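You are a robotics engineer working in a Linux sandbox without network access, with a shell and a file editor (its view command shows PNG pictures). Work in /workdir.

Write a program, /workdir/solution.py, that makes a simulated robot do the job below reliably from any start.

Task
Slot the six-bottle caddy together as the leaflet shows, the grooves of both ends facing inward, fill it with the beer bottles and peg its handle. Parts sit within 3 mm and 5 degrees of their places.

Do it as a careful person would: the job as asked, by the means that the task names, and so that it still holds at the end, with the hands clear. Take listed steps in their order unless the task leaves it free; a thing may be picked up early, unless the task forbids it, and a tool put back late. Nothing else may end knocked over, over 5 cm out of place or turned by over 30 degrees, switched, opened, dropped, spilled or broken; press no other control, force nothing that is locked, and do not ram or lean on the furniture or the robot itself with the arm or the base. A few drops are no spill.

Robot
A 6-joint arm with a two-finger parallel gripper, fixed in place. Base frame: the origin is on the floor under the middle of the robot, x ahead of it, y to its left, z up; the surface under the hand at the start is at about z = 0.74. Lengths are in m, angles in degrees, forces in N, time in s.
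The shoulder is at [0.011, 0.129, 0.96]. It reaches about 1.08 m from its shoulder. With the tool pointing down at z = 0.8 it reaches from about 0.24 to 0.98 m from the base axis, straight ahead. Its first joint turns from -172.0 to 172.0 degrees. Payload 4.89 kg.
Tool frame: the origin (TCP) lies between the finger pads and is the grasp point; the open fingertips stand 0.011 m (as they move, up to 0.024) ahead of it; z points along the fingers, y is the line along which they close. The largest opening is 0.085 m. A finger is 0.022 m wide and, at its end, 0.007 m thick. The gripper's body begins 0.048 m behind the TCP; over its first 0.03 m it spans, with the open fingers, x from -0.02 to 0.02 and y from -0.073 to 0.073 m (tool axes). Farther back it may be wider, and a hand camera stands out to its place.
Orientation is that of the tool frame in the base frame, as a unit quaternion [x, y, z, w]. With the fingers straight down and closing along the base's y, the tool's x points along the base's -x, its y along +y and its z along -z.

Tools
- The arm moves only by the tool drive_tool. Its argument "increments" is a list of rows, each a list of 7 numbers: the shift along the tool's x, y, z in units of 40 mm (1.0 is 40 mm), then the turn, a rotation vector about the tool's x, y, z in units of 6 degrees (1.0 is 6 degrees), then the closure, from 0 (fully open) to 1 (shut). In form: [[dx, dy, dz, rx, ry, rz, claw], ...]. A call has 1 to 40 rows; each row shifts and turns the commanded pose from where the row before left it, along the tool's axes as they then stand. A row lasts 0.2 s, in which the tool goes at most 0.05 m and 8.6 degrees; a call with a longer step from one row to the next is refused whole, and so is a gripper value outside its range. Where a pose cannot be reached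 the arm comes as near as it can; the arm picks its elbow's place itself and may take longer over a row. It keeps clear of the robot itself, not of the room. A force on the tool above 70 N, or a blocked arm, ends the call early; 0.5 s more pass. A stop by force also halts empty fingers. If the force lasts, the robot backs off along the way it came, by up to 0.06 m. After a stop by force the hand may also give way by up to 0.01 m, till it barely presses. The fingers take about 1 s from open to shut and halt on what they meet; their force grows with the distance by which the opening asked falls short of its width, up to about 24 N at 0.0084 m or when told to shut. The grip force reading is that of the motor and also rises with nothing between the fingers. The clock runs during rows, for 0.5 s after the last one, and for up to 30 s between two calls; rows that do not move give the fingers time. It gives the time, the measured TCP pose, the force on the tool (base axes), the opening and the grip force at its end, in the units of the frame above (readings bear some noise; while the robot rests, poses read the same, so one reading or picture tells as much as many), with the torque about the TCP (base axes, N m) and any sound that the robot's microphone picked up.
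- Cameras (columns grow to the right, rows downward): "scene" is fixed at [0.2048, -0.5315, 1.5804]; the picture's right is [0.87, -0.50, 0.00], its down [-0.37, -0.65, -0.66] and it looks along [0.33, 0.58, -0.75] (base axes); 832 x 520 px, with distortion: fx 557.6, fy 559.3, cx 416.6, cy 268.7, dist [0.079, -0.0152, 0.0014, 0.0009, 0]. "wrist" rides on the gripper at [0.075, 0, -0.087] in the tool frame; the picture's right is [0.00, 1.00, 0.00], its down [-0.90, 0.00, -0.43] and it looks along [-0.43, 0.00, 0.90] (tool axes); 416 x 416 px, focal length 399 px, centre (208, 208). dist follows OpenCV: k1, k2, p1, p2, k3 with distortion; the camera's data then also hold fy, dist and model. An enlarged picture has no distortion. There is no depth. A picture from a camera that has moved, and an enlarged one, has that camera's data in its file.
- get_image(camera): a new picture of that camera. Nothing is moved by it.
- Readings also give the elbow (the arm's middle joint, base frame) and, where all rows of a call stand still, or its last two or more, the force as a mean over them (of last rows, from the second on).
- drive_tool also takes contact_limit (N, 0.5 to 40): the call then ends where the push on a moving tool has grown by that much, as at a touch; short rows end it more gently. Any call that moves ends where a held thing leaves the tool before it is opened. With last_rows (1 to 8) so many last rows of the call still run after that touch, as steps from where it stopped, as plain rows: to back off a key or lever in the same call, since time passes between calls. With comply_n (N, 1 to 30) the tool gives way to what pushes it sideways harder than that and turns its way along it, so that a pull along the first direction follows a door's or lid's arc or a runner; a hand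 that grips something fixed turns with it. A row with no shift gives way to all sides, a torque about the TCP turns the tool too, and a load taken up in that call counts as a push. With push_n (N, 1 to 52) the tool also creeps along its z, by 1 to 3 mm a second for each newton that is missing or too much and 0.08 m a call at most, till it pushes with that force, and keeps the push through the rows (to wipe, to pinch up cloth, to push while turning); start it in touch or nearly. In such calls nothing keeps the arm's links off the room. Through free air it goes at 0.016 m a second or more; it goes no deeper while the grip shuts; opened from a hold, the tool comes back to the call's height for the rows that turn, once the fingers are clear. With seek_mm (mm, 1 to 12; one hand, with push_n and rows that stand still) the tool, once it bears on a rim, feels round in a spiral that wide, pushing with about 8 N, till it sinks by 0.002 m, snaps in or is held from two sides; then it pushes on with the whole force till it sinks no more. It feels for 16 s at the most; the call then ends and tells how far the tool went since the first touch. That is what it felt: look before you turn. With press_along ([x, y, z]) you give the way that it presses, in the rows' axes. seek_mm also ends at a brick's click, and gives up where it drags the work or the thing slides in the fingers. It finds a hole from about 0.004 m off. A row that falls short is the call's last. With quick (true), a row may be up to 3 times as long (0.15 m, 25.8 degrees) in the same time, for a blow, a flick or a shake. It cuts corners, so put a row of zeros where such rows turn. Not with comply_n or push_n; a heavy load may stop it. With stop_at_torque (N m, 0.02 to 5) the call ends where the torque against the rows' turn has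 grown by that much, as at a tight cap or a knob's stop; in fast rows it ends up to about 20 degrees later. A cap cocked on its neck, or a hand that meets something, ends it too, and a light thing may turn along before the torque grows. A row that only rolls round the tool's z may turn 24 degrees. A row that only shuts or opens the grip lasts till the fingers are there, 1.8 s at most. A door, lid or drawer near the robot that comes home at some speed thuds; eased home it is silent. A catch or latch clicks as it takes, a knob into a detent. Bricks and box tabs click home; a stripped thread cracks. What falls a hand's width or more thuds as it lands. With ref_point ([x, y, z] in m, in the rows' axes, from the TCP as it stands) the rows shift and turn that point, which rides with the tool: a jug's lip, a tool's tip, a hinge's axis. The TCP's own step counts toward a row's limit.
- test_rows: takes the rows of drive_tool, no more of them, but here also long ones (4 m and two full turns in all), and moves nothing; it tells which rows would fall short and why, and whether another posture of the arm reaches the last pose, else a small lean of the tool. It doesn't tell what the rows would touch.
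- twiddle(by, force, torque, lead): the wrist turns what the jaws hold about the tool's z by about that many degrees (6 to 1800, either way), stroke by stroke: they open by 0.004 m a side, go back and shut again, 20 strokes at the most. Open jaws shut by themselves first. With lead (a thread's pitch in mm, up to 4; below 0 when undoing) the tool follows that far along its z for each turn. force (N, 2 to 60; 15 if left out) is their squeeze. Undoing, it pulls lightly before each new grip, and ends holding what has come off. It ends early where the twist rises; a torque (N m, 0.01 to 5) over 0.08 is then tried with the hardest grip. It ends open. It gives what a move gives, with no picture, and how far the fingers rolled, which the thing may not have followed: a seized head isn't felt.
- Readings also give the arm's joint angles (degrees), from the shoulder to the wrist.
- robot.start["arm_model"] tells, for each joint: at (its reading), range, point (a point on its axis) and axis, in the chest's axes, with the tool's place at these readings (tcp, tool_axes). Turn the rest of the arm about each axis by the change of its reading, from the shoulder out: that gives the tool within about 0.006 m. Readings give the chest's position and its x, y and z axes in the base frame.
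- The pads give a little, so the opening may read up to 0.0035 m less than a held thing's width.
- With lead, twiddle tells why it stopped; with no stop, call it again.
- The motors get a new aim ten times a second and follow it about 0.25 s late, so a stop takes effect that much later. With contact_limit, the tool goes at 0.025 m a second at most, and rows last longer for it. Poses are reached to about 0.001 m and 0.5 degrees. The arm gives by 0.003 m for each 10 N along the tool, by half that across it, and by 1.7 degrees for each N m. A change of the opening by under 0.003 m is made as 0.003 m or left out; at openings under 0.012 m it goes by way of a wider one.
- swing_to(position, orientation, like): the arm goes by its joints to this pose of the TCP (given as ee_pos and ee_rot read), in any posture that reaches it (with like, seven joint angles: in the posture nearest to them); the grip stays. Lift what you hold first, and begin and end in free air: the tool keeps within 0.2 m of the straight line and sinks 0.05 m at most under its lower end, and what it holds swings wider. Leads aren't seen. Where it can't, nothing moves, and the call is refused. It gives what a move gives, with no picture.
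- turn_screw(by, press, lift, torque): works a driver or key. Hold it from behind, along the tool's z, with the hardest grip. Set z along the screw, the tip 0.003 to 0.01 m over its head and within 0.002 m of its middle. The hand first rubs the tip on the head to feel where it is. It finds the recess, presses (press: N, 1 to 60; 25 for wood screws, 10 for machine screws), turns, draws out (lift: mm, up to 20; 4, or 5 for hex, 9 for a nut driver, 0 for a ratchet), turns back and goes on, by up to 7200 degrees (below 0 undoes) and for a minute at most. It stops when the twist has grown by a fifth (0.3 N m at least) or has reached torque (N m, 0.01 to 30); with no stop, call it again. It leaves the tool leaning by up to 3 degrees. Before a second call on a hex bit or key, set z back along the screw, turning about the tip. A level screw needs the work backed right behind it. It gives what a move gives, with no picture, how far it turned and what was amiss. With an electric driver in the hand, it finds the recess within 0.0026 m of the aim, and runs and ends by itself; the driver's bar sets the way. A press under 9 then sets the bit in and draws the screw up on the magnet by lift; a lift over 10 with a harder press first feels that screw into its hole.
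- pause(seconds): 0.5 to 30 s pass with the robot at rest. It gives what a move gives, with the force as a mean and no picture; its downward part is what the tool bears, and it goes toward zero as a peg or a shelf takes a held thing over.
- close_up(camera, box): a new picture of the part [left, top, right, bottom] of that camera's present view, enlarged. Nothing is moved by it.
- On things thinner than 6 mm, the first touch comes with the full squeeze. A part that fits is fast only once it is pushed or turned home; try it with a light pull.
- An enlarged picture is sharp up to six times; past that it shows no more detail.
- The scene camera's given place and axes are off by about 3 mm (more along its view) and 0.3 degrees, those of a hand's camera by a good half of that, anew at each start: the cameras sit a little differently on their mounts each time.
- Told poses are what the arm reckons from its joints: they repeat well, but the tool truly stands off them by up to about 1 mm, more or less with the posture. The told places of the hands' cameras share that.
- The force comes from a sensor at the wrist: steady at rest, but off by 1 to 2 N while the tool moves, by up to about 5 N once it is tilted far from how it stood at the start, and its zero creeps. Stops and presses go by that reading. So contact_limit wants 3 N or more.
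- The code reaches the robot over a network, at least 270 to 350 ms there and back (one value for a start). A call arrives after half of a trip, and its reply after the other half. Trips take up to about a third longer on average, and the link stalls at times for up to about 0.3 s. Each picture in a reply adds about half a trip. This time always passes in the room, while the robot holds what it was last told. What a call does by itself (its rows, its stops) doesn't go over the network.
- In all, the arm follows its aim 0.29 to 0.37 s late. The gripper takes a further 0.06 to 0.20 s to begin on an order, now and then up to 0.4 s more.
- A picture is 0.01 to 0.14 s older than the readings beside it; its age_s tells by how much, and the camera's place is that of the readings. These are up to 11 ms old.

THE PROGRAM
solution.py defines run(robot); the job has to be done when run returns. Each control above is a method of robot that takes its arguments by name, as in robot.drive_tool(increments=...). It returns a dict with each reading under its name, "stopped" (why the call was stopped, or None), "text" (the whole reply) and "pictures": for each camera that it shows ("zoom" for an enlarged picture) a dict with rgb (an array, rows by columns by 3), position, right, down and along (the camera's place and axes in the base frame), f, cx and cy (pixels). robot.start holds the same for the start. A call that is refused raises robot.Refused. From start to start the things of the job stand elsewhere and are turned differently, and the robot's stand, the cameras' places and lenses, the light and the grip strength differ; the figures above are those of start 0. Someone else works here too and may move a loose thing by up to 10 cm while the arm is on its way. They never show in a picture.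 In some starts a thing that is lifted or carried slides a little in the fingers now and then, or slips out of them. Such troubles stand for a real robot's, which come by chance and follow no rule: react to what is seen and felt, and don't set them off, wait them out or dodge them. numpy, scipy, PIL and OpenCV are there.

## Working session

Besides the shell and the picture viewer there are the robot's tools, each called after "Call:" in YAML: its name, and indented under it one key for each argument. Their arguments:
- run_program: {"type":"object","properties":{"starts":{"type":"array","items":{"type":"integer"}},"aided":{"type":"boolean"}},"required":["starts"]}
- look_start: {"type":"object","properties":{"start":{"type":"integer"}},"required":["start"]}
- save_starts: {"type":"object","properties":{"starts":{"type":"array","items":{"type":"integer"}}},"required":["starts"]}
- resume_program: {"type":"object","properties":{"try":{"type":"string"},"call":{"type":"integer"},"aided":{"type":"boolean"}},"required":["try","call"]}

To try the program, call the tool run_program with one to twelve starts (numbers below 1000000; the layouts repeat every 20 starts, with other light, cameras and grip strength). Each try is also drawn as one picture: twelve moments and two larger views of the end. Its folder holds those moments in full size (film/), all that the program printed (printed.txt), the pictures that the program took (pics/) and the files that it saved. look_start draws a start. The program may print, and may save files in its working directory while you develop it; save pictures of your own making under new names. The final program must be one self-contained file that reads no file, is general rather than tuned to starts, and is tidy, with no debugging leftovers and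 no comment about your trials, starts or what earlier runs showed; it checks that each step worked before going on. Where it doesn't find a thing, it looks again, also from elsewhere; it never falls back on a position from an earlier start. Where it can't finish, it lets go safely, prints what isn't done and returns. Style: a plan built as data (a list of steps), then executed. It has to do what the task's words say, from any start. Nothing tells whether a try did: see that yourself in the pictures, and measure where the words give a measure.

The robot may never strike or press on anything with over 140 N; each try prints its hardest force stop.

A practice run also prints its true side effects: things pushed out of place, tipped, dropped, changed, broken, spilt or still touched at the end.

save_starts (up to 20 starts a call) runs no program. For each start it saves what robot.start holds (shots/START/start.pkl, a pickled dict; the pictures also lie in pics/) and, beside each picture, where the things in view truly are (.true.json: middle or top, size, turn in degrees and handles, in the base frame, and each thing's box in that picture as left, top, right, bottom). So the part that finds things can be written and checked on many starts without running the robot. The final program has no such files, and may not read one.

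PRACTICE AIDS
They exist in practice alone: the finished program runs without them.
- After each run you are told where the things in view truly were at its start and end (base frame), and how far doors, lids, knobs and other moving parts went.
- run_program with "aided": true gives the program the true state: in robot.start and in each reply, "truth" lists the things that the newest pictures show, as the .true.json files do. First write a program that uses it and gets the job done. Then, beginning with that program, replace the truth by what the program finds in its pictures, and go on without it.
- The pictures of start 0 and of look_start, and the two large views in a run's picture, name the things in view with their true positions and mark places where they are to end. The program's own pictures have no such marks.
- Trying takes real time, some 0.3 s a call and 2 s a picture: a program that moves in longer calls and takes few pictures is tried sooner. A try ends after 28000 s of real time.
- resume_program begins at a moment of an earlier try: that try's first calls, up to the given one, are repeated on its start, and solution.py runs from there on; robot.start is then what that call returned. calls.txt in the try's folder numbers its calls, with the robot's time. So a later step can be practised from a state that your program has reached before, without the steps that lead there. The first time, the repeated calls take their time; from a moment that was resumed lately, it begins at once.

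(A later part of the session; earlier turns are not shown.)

```bash
cd /workdir && ls src dev runs | head -80 && wc -l src/* && cat dev/debug.py && cat dev/build.sh
```

```text
dev:
base.py
build.sh
cal1.py
cal2.py
crop.py
debug.py
dims.py
feas.py
holds.py
lean.py
lib.py
show.py
slides.py
slidetest.py
t1.py
t2.py
t3.py
t4.py
t5.py
t6.py
tcommon.py
tips.py
truth.py
util.py

runs:
018_start0
019_start0
020_start0
021_start0
022_start0
024_start22
025_start21
025_start22
025_start23
025_start24
025_start25
025_start26
025_start27
025_start28
025_start29
025_start30
025_start31
025_start32
026_start31
027_start24
027_start26
027_start28
027_start31

src:
a_geometry.py
b_shapes.py
c_vision.py
d_arm.py
e_room.py
f_parts.py
g1_site.py
g2_job.py
h_plan.py
   68 src/a_geometry.py
  204 src/b_shapes.py
  221 src/c_vision.py
  155 src/d_arm.py
  101 src/e_room.py
   75 src/f_parts.py
  315 src/g1_site.py
  358 src/g2_job.py
   53 src/h_plan.py
 1550 total
# ---- development wrapper
import pickle,sys,os,time,traceback,io
np.set_printoptions(precision=2,suppress=True,linewidth=200)
LOG=open('log.txt','w'); ORDER=open('order.txt','w'); FITS=open('fits.pkl','wb'); TRUTH=open('truth.pkl','wb')
def log(*a): print(*a,file=LOG,flush=True)
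class Proxy:
    def __init__(s,r,n=0): s.r=r; s.n=n; s.start=r.start
    def __getattr__(s,k):
        f=getattr(s.r,k)
        if k=='Refused': return f
        def g(**kw):
            s.n+=1; out=f(**kw)
            for p in (out.get('pictures') or {}).values(): p['n']=s.n; ORDER.write(f'{s.n}\n'); ORDER.flush()
            if out.get('pictures') and out.get('truth'): pickle.dump((s.n,JOB[0].arm.pose if JOB else None,out['truth']),TRUTH); TRUTH.flush()
            if k=='drive_tool':
                rows=np.array(kw['increments']); o={a:b for a,b in kw.items() if a!='increments'}
                snd={a:b for a,b in out.items() if a not in KNOWN}
                log(f"   d{s.n} t{out['time']:.0f} r{len(rows)}",np.round(np.array(out['ee_pos'])*1000,1),'F',np.array(out['contact_force']),'M',np.array(out['wrist_torque'])+np.cross(Rotation.from_quat(out['ee_rot']).as_matrix()[:,2]*.142,out['contact_force']),'w%.1f'%(out['width']*1000),o or '',(out['stopped'] or '')[:60],snd or '',EXTRA(out))
            return out
        return g
KNOWN={'stopped','text','time','ee_pos','ee_rot','contact_force','wrist_torque','width','grip_force','joint angles','elbow','chest position','chest axes','pictures','truth','mean force',"joints allow a turn about the tool's z of"}
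EXTRA=lambda out:''
_print=print
_vinit=View.__init__
def vinit(s,p): _vinit(s,p); s.n=p.get('n',0)
View.__init__=vinit
_adjust=adjust
def adjust(sightings,bl,sigmas,reaches):
    t=time.time(); f=_adjust(sightings,bl,sigmas,reaches)
    recs=[]
    for v,sh,pl in sightings:
        a=visible_edges(v,sh,pl(f.values),[*bl,*[(s,at(f.values)) for w,s,at in sightings if w is v and at is not pl]]); recs.append((v.n,a[1].astype('f4')))
    pickle.dump(recs,FITS); FITS.flush()
    if len(reaches) and not QUIET and sys._getframe(2).f_code.co_name not in ('<genexpr>',) and sys._getframe(3).f_code.co_name not in ('<genexpr>','spot','slid'): log('  fit',sorted({v.n for v,*_ in sightings}),*[f.values[i:i+6] for i in range(6*(len(f.values)>12 or len(sightings)==2),len(f.values),6)],'sup',(f.agreed/(f.shown+3)),f.shown.astype(int),'%.1fs'%(time.time()-t))
    return f
QUIET=False
def trace(cls,name,after):
    f=getattr(cls,name)
    def g(s,*a,**k):
        r=f(s,*a,**k); after(s,r,*a,**k); return r
    setattr(cls,name,g)
trace(Fitting,'feel',lambda s,r,level,*a:log('  feel',[int(i) for i in r],'level %.1f left %.1f'%(level,s.left()),'miss',s.miss().ravel(),'felt',vector(s.felt)))
trace(Fitting,'align',lambda s,r,left,*a:log('  align',s.arm.robot.n,s.miss(left).ravel()))
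trace(Fitting,'advance',lambda s,r,left,*a,**k:log('  advance %.1f -> %.1f'%(left,s.left())))
trace(Job,'choose',lambda s,r,*a:log('  choose',r[1][:3,3],'grip',[i for i,g in enumerate(r[0].kind.grips) if g is r[2]],'roll',round(roll(r[1]@r[2]))))
NAMED={k:v for k,v in list(globals().items()) if isinstance(v,(Shape,Kind))}
def save(job,i,extra=None):
    nm={id(v):k for k,v in NAMED.items()}
    class P(pickle.Pickler):
        def persistent_id(s,o):
            if id(o) in nm: return nm[id(o)]
            if isinstance(o,Proxy): return 'robot'
            if isinstance(o,type) and o.__name__ in ('Job','Arm','Room','Thing','Shape','View'): return o.__name__
    P(open(f'state{i}.pkl' if extra is None else f'{i}.pkl','wb')).dump((job,job.arm.robot.n if extra is None else extra))
View.__getstate__=lambda s:{k:v for k,v in s.__dict__.items() if k!='tone'}
_match=Site.match
def match(s,*a):
    save(s,f'match{a[2].n}',a); return _match(s,*a)
Site.match=match
_fit_pose=fit_pose
def fit_pose(views,*a):
    if len(views)==1 and JOB and sys._getframe(1).f_code.co_name!='<listcomp>' and sys._getframe(1).f_code.co_name not in ('spot','<genexpr>','calibrate'): save(JOB[0],f'pose{views[0].n}',(views,*a))
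    return _fit_pose(views,*a)
JOB=[]
def restore(path,robot):
    class U(pickle.Unpickler):
        def persistent_load(s,k): return robot if k=='robot' else globals()[k]
    job,robot.n=U(open(path,'rb')).load(); return job
_recover=Job.recover
def recover(s,e):
    if e:
        r=s.arm.robot; log('TROUBLE',r.n,repr(e)); print(STEP[0],r.n,e); save(s,f'trouble{r.n}',STEP[0])
        r.get_image(camera='wrist'); r.get_image(camera='scene')
    _recover(s,e)
Job.recover=recover
trace(Site,'slid',lambda s,r,*a:r and log('  SLID',vector(inverse(pose(z=14))@s.gripped@inverse(s.load[1])@pose(z=14))))
STEP=[0]
def run(robot):
    robot=Proxy(robot); first=0
    if RESUME: job=restore(f'/workdir/runs/{RESUME[0]}/state{RESUME[1]}.pkl',robot); first=RESUME[1]
    else: job=Job(robot)
    t0=time.time(); JOB.append(job)
    try:
        for i,(name,action,*args) in list(enumerate(PLAN))[first:LAST]:
            STEP[0]=i; save(job,i); log(f'STEP {i} {name} call {robot.n} real {time.time()-t0:.0f} cpu {time.process_time():.0f}')
            e=carry_out(job,action,args)
            if e: log('GAVE UP',repr(e)); print('gave up',i,e); break
        else: save(job,i+1); print('done')
        log(f'END call {robot.n} real {time.time()-t0:.0f} cpu {time.process_time():.0f}')
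        job.recover(None); job.withdraw(); robot.get_image(camera='scene')
    except Exception as e:
        log('FAILED',traceback.format_exc()); print('step',STEP,repr(e))
#!/bin/bash
# usage: build.sh [last step] [run folder, step to resume]
cd /workdir; cat src/[a-h]*.py dev/debug.py $EXTRA > solution.py
echo "LAST=${1:-99}" >> solution.py
if [ -n "$2" ]; then echo "RESUME=('$2',$3)" >> solution.py; grep -E "^(STEP $3 |END)" runs/$2/log.txt | head -1; else echo "RESUME=None" >> solution.py; fi
python3 -m py_compile solution.py
```

```bash
cd /workdir && cat src/a*.py src/b*.py src/c*.py
```

```text
"""Builds the six-bottle caddy, fills it and pegs its handle.

Lengths are in mm and angles in degrees; a pose is a 4 x 4 matrix.
"""
from dataclasses import dataclass
from functools import lru_cache
from itertools import islice, product

import cv2
import numpy as np
from numpy.linalg import inv as inverse
from scipy.spatial import ConvexHull
from scipy.spatial.transform import Rotation


# ---------------------------------------------------------------- poses

def pose(x=0.0, y=0.0, z=0.0, yaw=0.0):
    return motion([x, y, z, 0, 0, yaw])


def motion(v):
    """The pose of a shift v[:3] and a rotation vector v[3:]."""
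    T = np.eye(4)
    T[:3, :3] = cv2.Rodrigues(np.radians(np.array(v[3:6], float)))[0]
    T[:3, 3] = v[:3]
    return T


def vector(T):
    return np.r_[T[:3, 3], Rotation.from_matrix(T[:3, :3]).as_rotvec(degrees=True)]


def apply(T, points):
    return np.asarray(points, float) @ T[:3, :3].T + T[:3, 3]


def shifted(T, shift):
    moved = T.copy()
    moved[:3, 3] += shift
    return moved


def along(T, x=0.0, y=0.0, z=0.0):
    """T shifted along its own axes."""
    return T @ pose(x, y, z)


def heading(T):
    return np.degrees(np.arctan2(T[1, 0], T[0, 0]))


def levelled(T):
    return pose(*T[:3, 3], heading(T))


def about_frame(frame, v):
    """The motion v, given in that frame, as one in the base frame."""
    return frame @ motion(v) @ inverse(frame)


def unit(v):
    return v / np.linalg.norm(v, axis=-1, keepdims=True)


UP = np.array([0.0, 0.0, 1.0])


# ---------------------------------------------------------------- shapes

ROUNDING = 1.2


class Shape:
    """Straight edges and round sections about z to look for, and convex solids that block and hide.

    An edge is its two end points and, on a box, the normals of its two faces scaled by their widths.
    """

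    def __init__(self):
        self.edges, self.tubes, self.solids = [], [], []
        self.skin = np.zeros((0, 3))

    def line(self, *points):
        self.edges += [np.array([a, b, (0, 0, 0), (0, 0, 0)], float) for a, b in zip(points, points[1:])]
        return self

    def loop(self, *points):
        return self.line(*points, points[0])

    def rim(self, xs, ys, z):
        return self.loop((xs[0], ys[0], z), (xs[1], ys[0], z), (xs[1], ys[1], z), (xs[0], ys[1], z))

    def ring(self, radius, z, x=0.0, y=0.0):
        return self.loop(*(circle(radius * 1.005, z, 24) + [x, y, 0]))

    def solid(self, points):
        hull = ConvexHull(points)
        self.solids.append(np.unique(hull.equations.round(6), axis=0))
        sides = hull.points[np.concatenate([hull.simplices[:, pair] for pair in ([0, 1], [1, 2], [2, 0])])]
        skin = np.concatenate([self.skin, hull.points, spaced(sides, 7.0)[0]])
        self.skin = skin[np.unique(np.floor(skin / 6), axis=0, return_index=True)[1]]
        return self

    def block(self, xs, ys, zs):
        return self.solid(list(product(xs, ys, zs)))

    def box(self, xs, ys, zs):
        """A block with its twelve edges."""
        spans = np.array([xs, ys, zs], float)
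        sizes = np.diff(spans)[:, 0]
        for (run, a, b), i, j in product(((0, 1, 2), (1, 2, 0), (2, 0, 1)), (0, 1), (0, 1)):
            edge = np.zeros((4, 3))
            edge[:2, run], edge[:2, a], edge[:2, b] = spans[run], spans[a, i], spans[b, j]
            edge[2, a], edge[3, b] = (2 * i - 1) * sizes[b], (2 * j - 1) * sizes[a]
            self.edges.append(edge)
        return self.block(xs, ys, zs)

    def tube(self, low, high, outlined=True):
        """A round section between two (radius, z) pairs."""
        if outlined:
            self.tubes.append((low, high))
        return self.solid(np.concatenate([circle(*low, 12), circle(*high, 12)]))

    def add(self, other, T):
        self.edges += [np.r_[apply(T, edge[:2]), edge[2:] @ T[:3, :3].T] for edge in other.edges]
        self.solids += [planes @ inverse(T) for planes in other.solids]
        self.skin = np.concatenate([self.skin, apply(T, other.skin)])
        return self

    def outline(self, spacing, eye):
        """Points, with tangents, along the edges and the round sections' outlines as seen from eye.

        A box's edges are rounded; those that lie within its outline count only between two well-seen faces.
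        """
        edges = np.reshape(self.edges, (-1, 4, 3))
        plain = ~edges[:, 2].any(1)
        ends, faces = edges[~plain, :2], edges[~plain, 2:]
        widths = np.einsum("efk,ek->ef", faces, unit(eye - ends.mean(1)))
        outer = widths.prod(1) < 0
        shares = np.where(outer[:, None], np.abs(widths / np.linalg.norm(faces, axis=2))[:, ::-1], 1)
        inset = ROUNDING * np.einsum("ef,efk->ek", 1 - unit(shares), unit(faces))
        edges = [*edges[plain, :2], *(ends - inset[:, None])[outer | (widths.min(1) > 9)]]
        for low, high in self.tubes:
            slope = (high[0] - low[0]) / (high[1] - low[1])
            share = (low[0] + slope * (eye[2] - low[1])) / max(np.hypot(*eye[:2]), 1e-6)
            if abs(share) < 0.9:
                for a in np.arctan2(eye[1], eye[0]) + np.arccos(share) * np.array([-1, 1]):
                    edges.append(np.array([(r * np.cos(a), r * np.sin(a), z) for r, z in (low, high)]))
        return spaced(np.array(edges), spacing)


def spaced(edges, spacing):
    """Points along the edges, their tangents, and how many points share the edge of each."""
    spans = edges[:, 1] - edges[:, 0]
    counts = np.maximum(1, (np.linalg.norm(spans, axis=1) / spacing).astype(int))
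    index = np.repeat(np.arange(len(edges)), counts)
    share = (np.arange(len(index)) - np.repeat(np.cumsum(counts) - counts, counts) + 0.5) / counts[index]
    return edges[index, 0] + share[:, None] * spans[index], unit(spans)[index], counts[index]


def circle(radius, z, count):
    turn = np.arange(count) * 2 * np.pi / count
    return np.column_stack([radius * np.cos(turn), radius * np.sin(turn), np.full(count, z)])


def about(half, middle=0.0):
    return middle - half, middle + half


TABLE_Z, FLOOR_Z, TRAY_Z = 740.0, 758.0, 760.0
END_X, GROOVE_Y, NOTCH_X, PEG_X = 102.3, 65.75, 33.6, 116.3
TENON, SHOULDER, HOLE_Z, END_TOP = 15.0, 90.0, 178.0, 203.0
HANDLE_HALF, HANDLE_HEIGHT = 130.3, 19.6


def floor_shape():
    """Origin: the middle of the top face; x runs from end to end."""
    shape = Shape().rim(about(123.1), about(85), 0).block(about(123), about(85), (-18, 0))
    for x in (-END_X, END_X):
        shape.rim(about(6.2, x), about(45.3), 0)
    return shape.rim(about(93.5), about(4.85), 0)


def end_shape():
    """Origin: where the tenon meets the board; the grooves face +x."""
    shape, t = Shape(), 5.8
    half = [(56, SHOULDER), (25, 165.7), (25, 191.8), (14.8, END_TOP)]
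    profile = half + [(-y, z) for y, z in half[::-1]]
    for x in (-t, t):
        shape.line(*[(x, y, z) for y, z in profile])
        shape.loop(*[(x, y * 8.05, HOLE_Z + z * 10.7) for y, z in ((-1, -1), (1, -1), (1, 1), (-1, 1))])
    for side in (-1, 1):
        near, far = side * (GROOVE_Y - 3.55), side * (GROOVE_Y + 3.55)
        top = [(-t, side * 56), (-t, side * 79), (t, side * 79), (t, far), (0.5, far), (0.5, near), (t, near),
               (t, side * 56)]
        shape.line(*[(x, y, SHOULDER) for x, y in top])
        for x, y in top[1:4] + top[6:7]:
            shape.line((x, y, 0), (x, y, SHOULDER))
        shape.line((-t, side * 14.8, END_TOP), (t, side * 14.8, END_TOP))
    shape.block(about(t), about(79), (0, SHOULDER)).block(about(t), about(45), (-TENON, 0))
    shape.solid([(x, y, z) for x in (-t, t) for y, z in profile[:2] + profile[-2:]])
    return shape.solid([(x, y, z) for x in (-t, t) for y, z in profile[1:-1]])


def long_divider_shape():
    """Origin: the middle of the top edge; the notches open upward."""
    shape, ys = Shape().box(about(92.7), about(4.35), (-66, 0)), about(4.35)
    for x in (*about(5.3, -NOTCH_X), *about(5.3, NOTCH_X)):
        shape.line((x, ys[0], -30), (x, ys[0], 0), (x, ys[1], 0), (x, ys[1], -30))
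    return shape


def handle_shape():
    """Origin: the middle of the top face."""
    shape = Shape().box(about(HANDLE_HALF), about(7.3), (-HANDLE_HEIGHT, 0))
    return shape.ring(4.05, 0, -PEG_X).ring(4.05, 0, PEG_X)


def bottle_shape():
    """Origin: the middle of the cap's top."""
    shape = Shape().ring(12.9, 0).ring(24.9, -165).tube((14.6, -6), (12.8, 0), False)
    profile = [(26, -166), (26, -85), (23, -67), (15.2, -48), (13.2, -33), (11.5, -6)]
    for low, high in zip(profile, profile[1:]):
        shape.tube(low, high)
    return shape


def peg_shape():
    """Origin: the middle of the head's top."""
    shape = Shape().ring(5.1, 0).tube((6.5, -1.5), (5.1, 0), False)
    return shape.tube((6.5, -28), (6.5, -1.5)).tube((3.5, -43.5), (3.5, -28))


FLOOR, END, LONG_DIVIDER = floor_shape(), end_shape(), long_divider_shape()
HANDLE, BOTTLE, PEG = handle_shape(), bottle_shape(), peg_shape()
SLAT = Shape().box(about(100.4), about(2.85), (-28, 0))
SHORT_DIVIDER = Shape().box(about(61.1), about(4.35), (-60, 0))
TRAY = Shape().box(about(154), about(144), (TABLE_Z - TRAY_Z, 0))
TABLE = Shape().block((330, 1500), about(1200), (-40, 0))


def fingertip(opening):
    """How far the fingertips stand ahead of the TCP."""
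    return float(np.interp(opening, [0, 15, 30, 45, 60, 85], [24, 23.8, 22.8, 21, 18.2, 11]))


@lru_cache(maxsize=None)
def fingers(opening, margin=0.0):
    """The fingers and their links in the tool frame."""
    shape, gap, tip = Shape(), opening / 2 - margin / 2, fingertip(opening) + margin
    wide, back = np.interp(opening, [10, 40, 85], [64, 68, 69]), np.interp(opening, [10, 40, 85], [-64, -72, -87])
    finger = [(gap, tip), (gap + 7.5 + margin, tip), (gap + 13 + margin, tip - 14), (gap + 13 + margin, tip - 40),
              (gap, tip - 40)]
    inner = [(gap, tip - 37), (gap + 17, tip - 37), (gap + 17, tip - 48), (20, -80), (6, -80), (6, -58)]
    outer = [(gap + 15, tip - 37), (gap + 33, tip - 41), (gap + 34, tip - 47), (wide, back + 3), (wide, back - 7),
             (30, -95), (gap + 10, tip - 50)]
    for side, (half, profile) in product((-1, 1), ((11, finger), (19.5, inner), (14, outer))):
        shape.solid([(x, side * y, z) for x in about(half + margin) for y, z in profile])
    return shape


def palm_shape():
    """The gripper's body with its camera, in the tool frame."""
    shape = Shape().block(about(20), about(42), (-85, -48)).tube((40, -200), (40, -76), False)
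    shape.block((-59, -35), about(22), (-122, -78)).block((30, 85), about(7), (-130, -98))
    return shape.block((58, 103), about(15), (-118, -73))


PALM = palm_shape()


# ---------------------------------------------------------------- pictures

class View:
    """One picture with the pose that the robot tells for its camera."""

    def __init__(self, picture):
        self.rgb = np.asarray(picture["rgb"])
        self.f, self.centre = picture["f"], np.array([picture["cx"], picture["cy"]])
        axes = np.column_stack([picture[k] for k in ("right", "down", "along")])
        self.told = np.eye(4)
        self.told[:3, :3] = Rotation.from_matrix(axes).as_matrix()
        self.told[:3, 3] = np.array(picture["position"]) * 1000
        self.camera, self.tool, self.blockers = self.told, None, []
        self.size = np.array(self.rgb.shape[1::-1])
        self.tone = cv2.GaussianBlur(np.sqrt(self.rgb.astype(np.float32) + 8), (0, 0), 0.7)

    def pixels(self, local):
        return self.centre + self.f * local[..., :2] / np.maximum(local[..., 2:], 1.0)

    def project(self, points):
        return self.pixels(apply(inverse(self.camera), points))

    def inside(self, pixels, margin=4):
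        return np.all((pixels > margin) & (pixels < self.size - margin), axis=-1)

    def sample(self, pixels, image=None):
        """The picture's values on a 2-d grid of pixels."""
        grid = (pixels - 0.5).astype(np.float32)
        return cv2.remap(self.tone if image is None else image, grid[..., 0], grid[..., 1],
                         cv2.INTER_LINEAR, borderMode=cv2.BORDER_REPLICATE)


def hidden(points, eye, bodies, margin):
    """Which points lie behind one of the bodies, (shape, pose) pairs, seen from eye, by more than the margin."""
    result = np.zeros(len(points), bool)
    for shape, T in bodies:
        inv = inverse(T)
        start, ray = apply(inv, points), apply(inv, eye) - apply(inv, points)
        for planes in shape.solids:
            depth = start @ planes[:, :3].T + planes[:, 3] + margin
            rate = ray @ planes[:, :3].T
            cut = -depth / np.where(np.abs(rate) < 1e-9, 1e-9, rate)
            enter = np.where(rate < 0, cut, 0).max(1)
            leave = np.where(rate >= 0, cut, 1).min(1)
            result |= np.maximum(enter, 0) < np.minimum(leave, 1)
    return result


def visible_edges(view, shape, T, blockers, spacing=5):
    """Points on the shape's edges that the view shows: shape points, pixels, pixel normals, mm per pixel, weights."""
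    local = inverse(view.camera) @ T
    scale = max(np.linalg.norm(local[:3, 3]), 150.0) / view.f
    points, tangents, counts = shape.outline(spacing * scale, inverse(local)[:3, 3])
    seen = apply(local, points)
    pixels = view.pixels(seen)
    along = view.pixels(apply(local, points + tangents)) - pixels
    scales = seen[:, 2] / view.f
    weights = 0.5 / np.sqrt(np.maximum(counts, 3)) / ((0.12 + 3e-4 * seen[:, 2]) ** 2 + (0.35 * scales) ** 2)
    keep = view.inside(pixels) & (seen[:, 2] > 20) & (np.linalg.norm(along, axis=1) * scales > 0.25)
    for bodies, margin in (([(shape, T)], 1.1), ([*blockers, *view.blockers], 0.2)):
        keep[keep] = ~hidden(apply(T, points[keep]), view.camera[:3, 3], bodies, margin)
    along = unit(along[keep])
    return points[keep], pixels[keep], np.column_stack([-along[:, 1], along[:, 0]]), scales[keep], weights[keep]


def find_edges(view, pixels, normals, reach):
    """The offset along each normal of the likeliest picture edge within reach, and its strength."""
    step = max(0.5, reach.max() / 40)
    count = int(np.ceil((reach.max() + 2) / step))
    offsets = np.arange(-count, count + 1) * step
    tangents = np.column_stack([normals[:, 1], -normals[:, 0]])
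    line = pixels[:, None] + offsets[None, :, None] * normals[:, None]
    profile = np.mean([view.sample(line + s * tangents[:, None]) for s in (-3, -1.5, 0, 1.5, 3)], axis=0)
    slope = np.linalg.norm(profile[:, 2:] - profile[:, :-2], axis=2) / (2 * step)
    left, mid, right = slope[:, :-2], slope[:, 1:-1], slope[:, 2:]
    offsets = offsets[2:-2]
    near = np.exp(-1.5 * (offsets / reach[:, None]) ** 2) * (np.abs(offsets) <= reach[:, None])
    score = np.where((mid >= left) & (mid > right), np.sqrt(mid) * near, 0)
    rows, best = np.arange(len(pixels)), score.argmax(1)
    a, b, c = left[rows, best], mid[rows, best], right[rows, best]
    fine = np.clip(0.5 * (a - c) / np.minimum(a - 2 * b + c, -1e-6), -0.5, 0.5)
    return offsets[best] + fine * step, np.where(score[rows, best] > 0, b, 0)


@dataclass
class Fit:
    """Fitted values and how sure they are; for each sighting, the edge points in view and those that agree."""
    values: np.ndarray
    spread: np.ndarray
    shown: np.ndarray
    agreed: np.ndarray
    pose: np.ndarray = None

    def support(self, which=slice(None)):
        return self.agreed[which].sum() / (self.shown[which].sum() + 3)

    def merit(self):
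        return self.agreed.sum() * self.support()


def adjust(sightings, blockers, sigmas, reaches):
    """Finds the values that lay model edges on picture edges.

    A sighting is (view, shape, place); place(values) is the shape's pose as that view sees it.
    sigmas tell how far each value may be from zero, reaches how far (mm) each round looks.
    """
    sigmas = np.array(sigmas, float)
    free = np.flatnonzero(sigmas > 0)
    values, spread = np.zeros(len(sigmas)), sigmas.copy()
    for reach in reaches:
        found = []
        for k, (view, shape, place) in enumerate(sightings):
            fellows = [(s, at(values)) for v, s, at in sightings if v is view and at is not place]
            points, pixels, normals, scales, weights = visible_edges(view, shape, place(values), [*blockers, *fellows])
            if len(points):
                offsets, strength = find_edges(view, pixels, normals, np.maximum(reach / scales, 1.5))
                goal = (pixels * normals).sum(1) + offsets
                found.append((view, place, points, normals, goal, scales, weights, strength, np.full(len(goal), k)))
        if not found:
            return Fit(values, spread, np.zeros(len(sightings)), np.zeros(len(sightings)))

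        def misses(v):
            return np.concatenate([((view.project(apply(place(v), points)) * normals).sum(1) - goal) * scales
                                   for view, place, points, normals, goal, scales, *_ in found])

        scales, weights, strength, owner = (np.concatenate([f[k] for f in found]) for k in (5, 6, 7, 8))
        trust = np.clip((strength - 0.04) / 0.2, 0, 1)
        noise = np.hypot(0.15, 0.35 * scales)
        miss = misses(values)
        slopes = np.column_stack([(misses(values + 0.01 * np.eye(len(values))[k]) - miss) / 0.01 for k in free])
        change = np.zeros(len(free))
        for width in (1.0, 0.6, 0.4, 0.3, 0.3, 0.3):
            rest = miss + slopes @ change
            weight = weights * trust / (1 + (rest / np.maximum(width * reach, noise)) ** 2) ** 2
            normal = slopes.T @ (slopes * weight[:, None]) + np.diag(sigmas[free] ** -2)
            change = -np.linalg.solve(normal, slopes.T @ (weight * miss) + values[free] / sigmas[free] ** 2)
        values[free] += change
    spread[free] = np.sqrt(np.diag(np.linalg.inv(normal)))
    agree = (np.abs(miss + slopes @ change) < np.hypot(0.5, 0.8 * scales)) * np.clip(2 * trust, 0, 1)
    return Fit(values, spread, *(np.bincount(owner, w, len(sightings)) for w in (np.ones(len(owner)), agree)))


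NEAR, WIDE = (3.5, 2.5, 1.5, 1, 0.8), (8, 5, 3, 2, 1.2, 0.8)
FLAT = (6, 6, 0.5, 0, 0, 3)


def fit_pose(views, shape, guess, sigmas, blockers=(), reaches=NEAR, pivot=None):
    """The pose near guess at which the shape matches the views; sigmas are in the pivot's axes, or in level ones."""
    def place(values):
        return about_frame(levelled(guess) if pivot is None else pivot, values) @ guess

    fit = adjust([(view, shape, place) for view in views], blockers, sigmas, reaches)
    fit.pose = place(fit.values)
    return fit


def likeliest(views, shape, guesses, sigmas, blockers=()):
    """The best of the fits that begin at those guesses."""
    return max((fit_pose(views, shape, T, sigmas, blockers) for T in guesses), key=Fit.merit)


def edge_field(view, xs, ys, z, cell):
    """How strongly and in which direction edges run on the level z, as doubled-angle vectors on a grid."""
    fine = [(v[:, None] + np.array([-1, 1]) * cell / 4).ravel().astype(np.float32) for v in (xs, ys)]
    to_camera = inverse(view.camera).astype(np.float32)
    pixels = view.pixels(fine[0][:, None, None] * to_camera[:3, 0] + fine[1][None, :, None] * to_camera[:3, 1]
                         + z * to_camera[:3, 2] + to_camera[:3, 3])
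    image = view.sample(pixels)
    dx, dy = cv2.Sobel(image, -1, 0, 1, scale=0.125), cv2.Sobel(image, -1, 1, 0, scale=0.125)
    xx, yy, xy = (np.einsum("ijk,ijk->ij", a, b) for a, b in ((dx, dx), (dy, dy), (dx, dy)))
    weight = view.inside(pixels) / (xx + yy + 0.06)
    doubled = np.dstack([(yy - xx) * weight, -2 * xy * weight]).astype(np.float32)
    return cv2.resize(cv2.GaussianBlur(doubled, (0, 0), 1.2), (len(ys), len(xs)), interpolation=cv2.INTER_AREA)


def search(views, shape, stances, xs, ys, cell, count):
    """The poses, out of the stances moved anywhere within xs and ys, at which the views best show the shape."""
    pad = int(max(np.abs(apply(T, shape.skin)[:, :2]).max() for T in stances) / cell) + 2
    grid = [np.arange(low - pad * cell, high + (pad + 1) * cell, cell) for low, high in (xs, ys)]
    rows, columns = (len(g) - 2 * pad for g in grid)
    middle = np.array([np.mean(xs), np.mean(ys), 0])
    fields, found = {}, []
    for stance in stances:
        score, T = np.zeros((rows, columns), np.float32), shifted(stance, middle)
        for view in views:
            eye = view.camera[:3, 3]
            points, tangents, _ = shape.outline(2.5 * cell, apply(inverse(T), eye))
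            chosen = np.linspace(0, len(points) - 1, min(len(points), 160)).astype(int)
            points, tangents = apply(T, points[chosen]), tangents[chosen] @ T[:3, :3].T
            keep = ~hidden(points, eye, [(shape, T)], 1.1)
            for point, tangent in zip(points[keep], tangents[keep]):
                level = round(point[2] / cell) * cell
                if (view, level) not in fields:
                    fields[view, level] = cv2.split(edge_field(view, *grid, level, cell))
                slant = (point - eye) / (point[2] - eye[2])
                i, j = np.clip(np.round((point - middle + slant * (level - point[2]))[:2] / cell).astype(int) + pad,
                               0, 2 * pad)
                angle = 2 * np.arctan2(*(tangent - slant * tangent[2])[1::-1])
                for field, share in zip(fields[view, level], (np.cos(angle), np.sin(angle))):
                    cv2.scaleAdd(field[i:i + rows, j:j + columns], share, score, score)
        peaks = np.argwhere(score == cv2.dilate(score, np.ones((7, 7))))
        for i, j in peaks[np.argsort(-score[tuple(peaks.T)])[:count]]:
            found.append((score[i, j], shifted(stance, [grid[0][i + pad], grid[1][j + pad], 0])))
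    best = []
    for _, T in sorted(found, key=lambda pair: -pair[0]):
        if len(best) < count and all(travel(shape, T, other) > 4 * cell for other in best):
            best.append(T)
    return best


def travel(shape, A, B):
    """The farthest that any point of the shape lies apart between two poses."""
    return np.linalg.norm(apply(A, shape.skin) - apply(B, shape.skin), axis=1).max()


def spot(views, shape, stances, xs, ys, cell, blockers=(), count=3):
    """Yields fits of the shape at the likeliest places within xs and ys, the likeliest first."""
    for T in search(views, shape, stances, xs, ys, cell, count):
        finer = [pose(yaw=turn) @ shifted(T, -T[:3, 3] * [1, 1, 0]) for turn in range(-3, 4)]
        T, = search(views, shape, finer, about(3 * cell, T[0, 3]), about(3 * cell, T[1, 3]), 2, 1)
        yield fit_pose(views, shape, T, FLAT, blockers)
```

```bash
cd /workdir && cat src/d*.py src/e*.py src/f*.py
```

```text
# ---------------------------------------------------------------- the arm

DOWN = np.diag([-1.0, 1.0, -1.0, 1.0])
MOUNT = np.array([[0, -0.9027, -0.4303, 75.0], [1, 0, 0, 0], [0, -0.4303, 0.9027, -87.4], [0, 0, 0, 1]])
BASE = np.array([60.0, 0.0, 960.0])
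UPPER_ARM, FOREARM, WRIST_SIDE, WRIST_STEP, HAND_LENGTH = 425.0, 392.0, 134.0, 99.8, 242.0
LINK_RADIUS, FULL_OPENING, SENSOR_BACK = 55.0, 85.0, 142.0


def tool_pose(position, yaw=0.0, lean=0.0):
    """Fingers down, closing along the yawed y, the camera at -x; a lean above zero points them away from it."""
    return pose(*position, yaw) @ DOWN @ motion([0, 0, 0, 0, -lean, 0])


def wrist_axes(position, pointing):
    """The wrist's place from the base, the axis of the shoulder and that of the middle wrist joint."""
    wrist = position - HAND_LENGTH * pointing - BASE
    swing = np.arctan2(wrist[1], wrist[0]) - np.arcsin(min(1.0, WRIST_SIDE / np.hypot(*wrist[:2])))
    across = np.array([-np.sin(swing), np.cos(swing), 0])
    return wrist, across, unit(np.cross(pointing, across))


def roll(T):
    """The last joint's angle."""
    middle = wrist_axes(T[:3, 3], T[:3, 2])[2]
    return np.degrees(np.arctan2(middle @ T[:3, 1], -middle @ T[:3, 0]))


def rolled(position, pointing, angle):
    """The tool pose with the last joint at that angle."""
    T, x = pose(*position), -wrist_axes(position, pointing)[2]
    T[:3, :3] = np.column_stack([x, np.cross(pointing, x), pointing])
    return T @ pose(yaw=angle)


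def skeleton(T):
    """The corners of the arm from the shoulder to the hand; None where the pose is out of easy reach."""
    wrist, across, middle = wrist_axes(T[:3, 3], T[:3, 2])
    tip, ahead = wrist - WRIST_STEP * middle, np.cross(across, UP)
    span = np.hypot(tip @ ahead, tip[2])
    if not 230 < span < 806 or tip @ ahead < 90 or abs(roll(T)) > 168 or abs(across @ T[:3, 2]) > 0.9:
        return None
    rise = np.arctan2(tip[2], tip @ ahead) + np.arccos((UPPER_ARM ** 2 + span ** 2 - FOREARM ** 2) / (2 * UPPER_ARM * span))
    elbow, side = UPPER_ARM * (np.cos(rise) * ahead + np.sin(rise) * UP), WRIST_SIDE * across
    return BASE + np.array([side, elbow + side, elbow, tip - side, tip, wrist, wrist + 60 * T[:3, 2]])


def robot_bodies(T, opening):
    """The whole robot as it hides things from a camera that stands apart."""
    links, corners = Shape(), skeleton(T)
    if corners is not None:
        ball = unit(np.array([way for way in product((-1, 0, 1), repeat=3) if any(way)]))
        for a, b, radius in zip(corners, corners[1:], (60, 60, 48, 48, 46, 44)):
            hull = ConvexHull(np.concatenate([a + radius * ball, b + radius * ball]))
            links.solids.append(np.unique(hull.equations.round(6), axis=0))
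    return [(fingers(round(opening), 2.0), T), (PALM, T), (links, np.eye(4))]


def between(A, B, step=40.0, turn=7.0):
    """Evenly spaced poses after A up to B."""
    change = vector(inverse(A) @ B)
    count = max(1, int(np.ceil(max(np.linalg.norm(change[:3]) / step, np.linalg.norm(change[3:]) / turn))))
    return [A @ motion(change * k / count) for k in range(1, count + 1)]


def arc(A, B):
    """Poses after A up to B that swing round the base and keep the last joint within its range."""
    def state(T):
        out = T[:3, 3] - BASE
        return np.r_[np.hypot(*out[:2]), np.arctan2(out[1], out[0]), out[2], roll(T), T[:3, 2]]

    a, b = state(A), state(B)
    count = int(np.linalg.norm((b - a) / [30, 30 / a[0], 30, 6, 0.1, 0.1, 0.1])) + 1
    states = (a + (b - a) * k / count for k in range(1, count))
    return [rolled(BASE + [s[0] * np.cos(s[1]), s[0] * np.sin(s[1]), s[2]], unit(s[4:]), s[3]) for s in states] + [B]


class Arm:
    """Moves the tool and takes pictures; poses are in the frame in which the hand camera is placed."""

    def __init__(self, robot):
        self.robot, self.reply = robot, {}
        self.pose, self.offset = np.eye(4), np.zeros(3)
        self.hand_fix, self.scene_fix = np.eye(4), np.eye(4)
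        self.asked = FULL_OPENING
        self.scene = robot.start["pictures"]["scene"]
        self.note(robot.start)
        self.hand_view(robot.start["pictures"]["wrist"], 1.0)

    def note(self, reply):
        self.pose = self.pose.copy()
        if list(reply["ee_rot"]) != list(self.reply.get("ee_rot", ())):
            self.pose[:3, :3] = Rotation.from_quat(reply["ee_rot"]).as_matrix()
        self.pose[:3, 3] = np.array(reply["ee_pos"]) * 1000 + self.offset
        self.force = np.array(reply["contact_force"])
        self.torque = reply["wrist_torque"] + np.cross(self.pose[:3, 2] * SENSOR_BACK / 1000, self.force)
        self.width, self.reply = reply["width"] * 1000, reply

    def drive(self, path, **options):
        """Runs the tool through the poses of path, one row each; tells why it stopped early, if it did."""
        claw = float(np.clip(1 - self.asked / FULL_OPENING, 0, 1))
        rows = [[*map(float, vector(inverse(a) @ b) / [40, 40, 40, 6, 6, 6]), claw]
                for a, b in zip([self.pose] + path, path)]
        for first in range(0, len(rows), 40):
            self.note(self.robot.drive_tool(increments=rows[first:first + 40], **options))
            if self.reply["stopped"]:
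                break
        return self.reply["stopped"]

    def move(self, target, step=10.0, **options):
        return self.drive(between(self.pose, target, step, step / 4), **options)

    def shift(self, offset, step=10.0, **options):
        return self.move(shifted(self.pose, offset), step, **options)

    def pads(self):
        """The frame between the pads about which a held part can turn."""
        return along(self.pose, z=14)

    def grip(self, opening):
        self.asked = opening
        self.drive([self.pose])

    def hand_view(self, picture, gain=0.2):
        view = View(picture)
        view.camera, view.tool = view.told @ self.hand_fix, view.told @ inverse(MOUNT)
        view.blockers = [(fingers(round(self.width), 2.0), view.tool)]
        self.offset += gain * (view.tool[:3, 3] - np.array(self.reply["ee_pos"]) * 1000 - self.offset)
        self.pose = view.tool
        return view

    def zoom(self, camera, pixels, size, least):
        """An enlarged picture of the square round the pixels, in a picture of that size."""
        low, high = pixels.min(0), pixels.max(0)
        side = int(np.clip((high - low).max() * 1.1, least, min(size)))
        corner = np.clip((low + high - side) / 2, 0, np.array(size) - side).astype(int)
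        return self.robot.close_up(camera=camera, box=[*map(int, corner), *map(int, corner + side)])["pictures"]["zoom"]

    def look(self, points=None, least=110):
        """A picture from the hand camera, enlarged round the points if there are any."""
        if points is None:
            return self.hand_view(self.robot.get_image(camera="wrist")["pictures"]["wrist"])
        local = apply(inverse(self.pose @ MOUNT @ self.hand_fix), points)
        pixels = np.clip(208 + 399.2 * local[:, :2] / np.maximum(local[:, 2:], 1), 0, 416)
        return self.hand_view(self.zoom("wrist", pixels, (416, 416), least))

    def look_from_afar(self, points):
        """An enlarged picture of the points from the scene camera."""
        whole = View(self.scene)
        whole.camera = self.scene_fix @ whole.told
        view = View(self.zoom("scene", whole.project(points), whole.size, 80))
        view.camera, view.blockers = self.scene_fix @ view.told, robot_bodies(self.pose, self.width)
        return view


# ---------------------------------------------------------------- routes

CRUISE_Z = 1010.0


@dataclass(eq=False)
class Thing:
    shape: Shape
    pose: np.ndarray
    kind: object = None
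    home: tuple = None       # its tray and its place there
    base: object = None      # the tray or the caddy's floor that it now sits on
    seat: np.ndarray = None  # its place on the floor, once it is built in


class Room:
    """What stands where, and ways for the hand through it; a load is a thing with its pose in the tool frame."""

    def __init__(self):
        self.things = [Thing(TABLE, pose(z=TABLE_Z))]

    def add(self, *fields):
        self.things.append(Thing(*fields))
        return self.things[-1]

    def bodies(self, *but):
        return [(thing.shape, thing.pose) for thing in self.things if thing not in but]

    def gaps(self, poses, opening, load=None, but=(), most=40.0):
        """For each tool pose, how far robot and load stay from everything; below zero in touch or out of reach."""
        skin = np.concatenate([PALM.skin, fingers(round(opening)).skin]
                              + ([apply(load[1], load[0].shape.skin)] if load else []))
        bodies = [(shape, inverse(T), apply(T, shape.skin))
                  for shape, T in self.bodies(*but, *(load or ())[:1])]
        lows, highs = (np.array([pick(points, axis=0) for _, _, points in bodies]) for pick in (np.min, np.max))
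        result = np.full(len(poses), most)
        for k, T in enumerate(poses):
            corners = skeleton(T)
            if corners is None:
                result[k] = -1000
                continue
            links = spaced(np.stack([corners[2:-1], corners[3:]], 1), 30.0)[0]
            for points, radius in ((apply(T, skin), 0), (links, LINK_RADIUS)):
                reach = most + radius
                for b in np.flatnonzero(np.all((lows < points.max(0) + reach) & (highs > points.min(0) - reach), 1)):
                    near = points[np.all((points > lows[b] - reach) & (points < highs[b] + reach), 1)]
                    local = apply(bodies[b][1], near).T
                    for planes in bodies[b][0].solids if len(near) else ():
                        result[k] = min(result[k], (planes[:, :3] @ local + planes[:, 3:]).max(0).min() - radius)
        return result

    def route(self, start, goal, opening, load=None):
        """Rows from start to goal, high above the table where the reach allows, and slower close to things."""
        ends = self.gaps([start, goal], opening, load)
        if ends[1] < 0:
            return None
        for stops in self.detours(start, goal, load):
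            path = [start]
            for stop in stops + [goal]:
                path += arc(path[-1], stop) if travel(PALM, path[-1], stop) > 0.01 else []
            if any(skeleton(T) is None for T in path[1:]):
                continue
            gaps = self.gaps(path, opening, load)
            aside = np.array([[np.hypot(*(T - end)[:2, 3]) + abs(roll(T) - roll(end)) for end in (start, goal)]
                              for T in path])
            if np.all(gaps >= np.minimum(15, (np.minimum(ends - 1, 1.5) + 0.3 * aside).min(1))):
                steps = np.clip(np.minimum(gaps[:-1], gaps[1:]), 8, 40)
                return [T for a, b, step in zip(path, path[1:], steps) for T in between(a, b, step, step / 5)] + [goal]
        return None

    def detours(self, start, goal, load):
        """Lists of stops between start and goal, the plainest first."""
        if travel(PALM, start, goal) < 100:
            yield []
        skin = np.concatenate([fingers(0).skin] + ([apply(load[1], load[0].shape.skin)] if load else []))
        hang = max(T[2, 3] - apply(T, skin)[:, 2].min() for T in (start, goal))
        lowest = max(start[2, 3], goal[2, 3])
        heights = [*np.arange(CRUISE_Z + hang, lowest, -30), lowest]
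        for height, inward in product(heights, (0, 100, 200)):
            first, last = (raised(T, height) for T in (start, goal))
            yield [first, drawn_in(first, height, inward), drawn_in(last, height, inward), last]


def raised(T, height):
    """T lifted toward that height as far as the arm reaches."""
    for z in np.arange(height, T[2, 3], -10):
        if skeleton(lifted := shifted(T, UP * (z - T[2, 3]))) is not None:
            return lifted
    return T


def drawn_in(T, height, least):
    """T at that height, drawn toward the base by least or as much more as the arm needs."""
    inward = unit((BASE - T[:3, 3]) * [1, 1, 0])
    for way in range(least, 400, 10):
        moved = rolled(T[:3, 3] + inward * way + UP * (height - T[2, 3]), T[:3, 2], roll(T))
        if skeleton(moved) is not None:
            return moved
    return T


# ---------------------------------------------------------------- the parts

@dataclass(eq=False)
class Kind:
    """How one kind of part is handled."""
    name: str
    shape: Shape
    width: float      # between the pads
    opening: float    # of the fingers as they come and go
    grips: list       # tool poses in the part's frame, the best first
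    turns: tuple      # turns about z that leave the part the same
    lift: float       # takes it clear of its tray
    tips: np.ndarray  # its leading corners
    push: float       # seats it, in N

    def turned(self, T):
        return [T @ pose(yaw=turn) for turn in self.turns]

    def is_round(self):
        return self.turns is ROUND

    def rests(self):
        """The poses, on the level z = 0, in which a stray part can still be taken."""
        poses = [pose(yaw=a) for a in range(0, 360 // len(self.turns), 8)]
        if self.is_round():
            poses = [np.eye(4)] + [pose(yaw=a) @ motion([0, 0, 0, 0, 90, 0]) for a in range(0, 360, 15)]
        return [shifted(T, -UP * apply(T, self.shape.skin)[:, 2].min()) for T in poses]


def grips(x, depth, leans, yaws=(0,)):
    """Tool poses with the fingertips that deep below the part's origin."""
    return [along(tool_pose([x, 0, -depth], yaw, lean), z=-fingertip(10)) for lean in leans for yaw in yaws]


def corner_grips(leans):
    """Tool poses that take a lying peg's head with the pads' lowest corners, leaning so far once it is upright."""
    return [along(tool_pose([5, 0, -7], 0, lean), x=11, z=-fingertip(10)) for lean in leans]


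def corners(xs, ys, z):
    return np.array(list(product(xs, ys, [z])), float)


ROUND, LEANS = tuple(range(0, 360, 30)), (0, -15, 15, -28, 28)
ENDS = Kind("end", END, 12, 34, grips(0, 42 - END_TOP, (*LEANS, -40, 40), (90, -90)), (0,), 26,
            corners([0], about(45), -TENON), 10)
MAPLE, RED = (Kind(name, SLAT, 6, 22, grips(-28, 15, LEANS), (0, 180), 16, corners(about(100), [0], -28), 5)
              for name in ("maple slat", "red slat"))
LONG = Kind("long divider", LONG_DIVIDER, 9, 26, grips(15, 24, LEANS), (0, 180), 16, corners(about(93), [0], -66), 8)
SHORT = Kind("short divider", SHORT_DIVIDER, 9, 18, grips(20, 12, (-25,)) + grips(-20, 12, (25,)), (0, 180), 16,
             corners(about(40), [0], -60), 5)
BOTTLES = Kind("bottle", BOTTLE, 26.5, 48, grips(0, 22, LEANS), ROUND, 14, corners([0], [0], -166), 8)
HANDLES = Kind("handle", HANDLE, 14.6, 26, grips(-22, 15, (25, 12, 0)) + grips(-22, 15, (0, -15), (180,)), (0, 180), 20,
               corners([HANDLE_HALF], [0], -HANDLE_HEIGHT / 2), 0)
PEGS = Kind("peg", PEG, 13, 28, grips(0, 10, (0,)) + corner_grips((45, 55, 35, 65)), ROUND, 26,
            corners([0], [0], -43.5), 12)
SECOND_HOLDS = grips(HANDLE_HALF - 65, 15, (0, -15, 15), (180,)) + grips(HANDLE_HALF - 65, 15, (15, 0))

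# What each tray holds, in the frame of the middle of its top.
BOARD_TRAY = ([(MAPLE, pose(41, y, 19)) for y in range(-102, 69, 34)]
              + [(LONG, pose(-138, 0, 57, 90)), (SHORT, pose(-94, -73, 51, 90)), (SHORT, pose(-94, 73, 51, 90)),
                 (ENDS, pose(59, 118, 0, -90))])
BOTTLE_TRAY = ([(BOTTLES, pose(x, y, 160)) for y in (18, -58) for x in (-101, -1, 99)]
               + [(PEGS, pose(x, 78, 28)) for x in (-51, 49)]
               + [(HANDLES, pose(-1, 121, 29)), (ENDS, pose(59, -126, 0, 90))])


def assembly(members):
    """One shape out of (shape, pose) pairs."""
    whole = Shape()
    for shape, T in members:
        whole.add(shape, T)
    return whole
```

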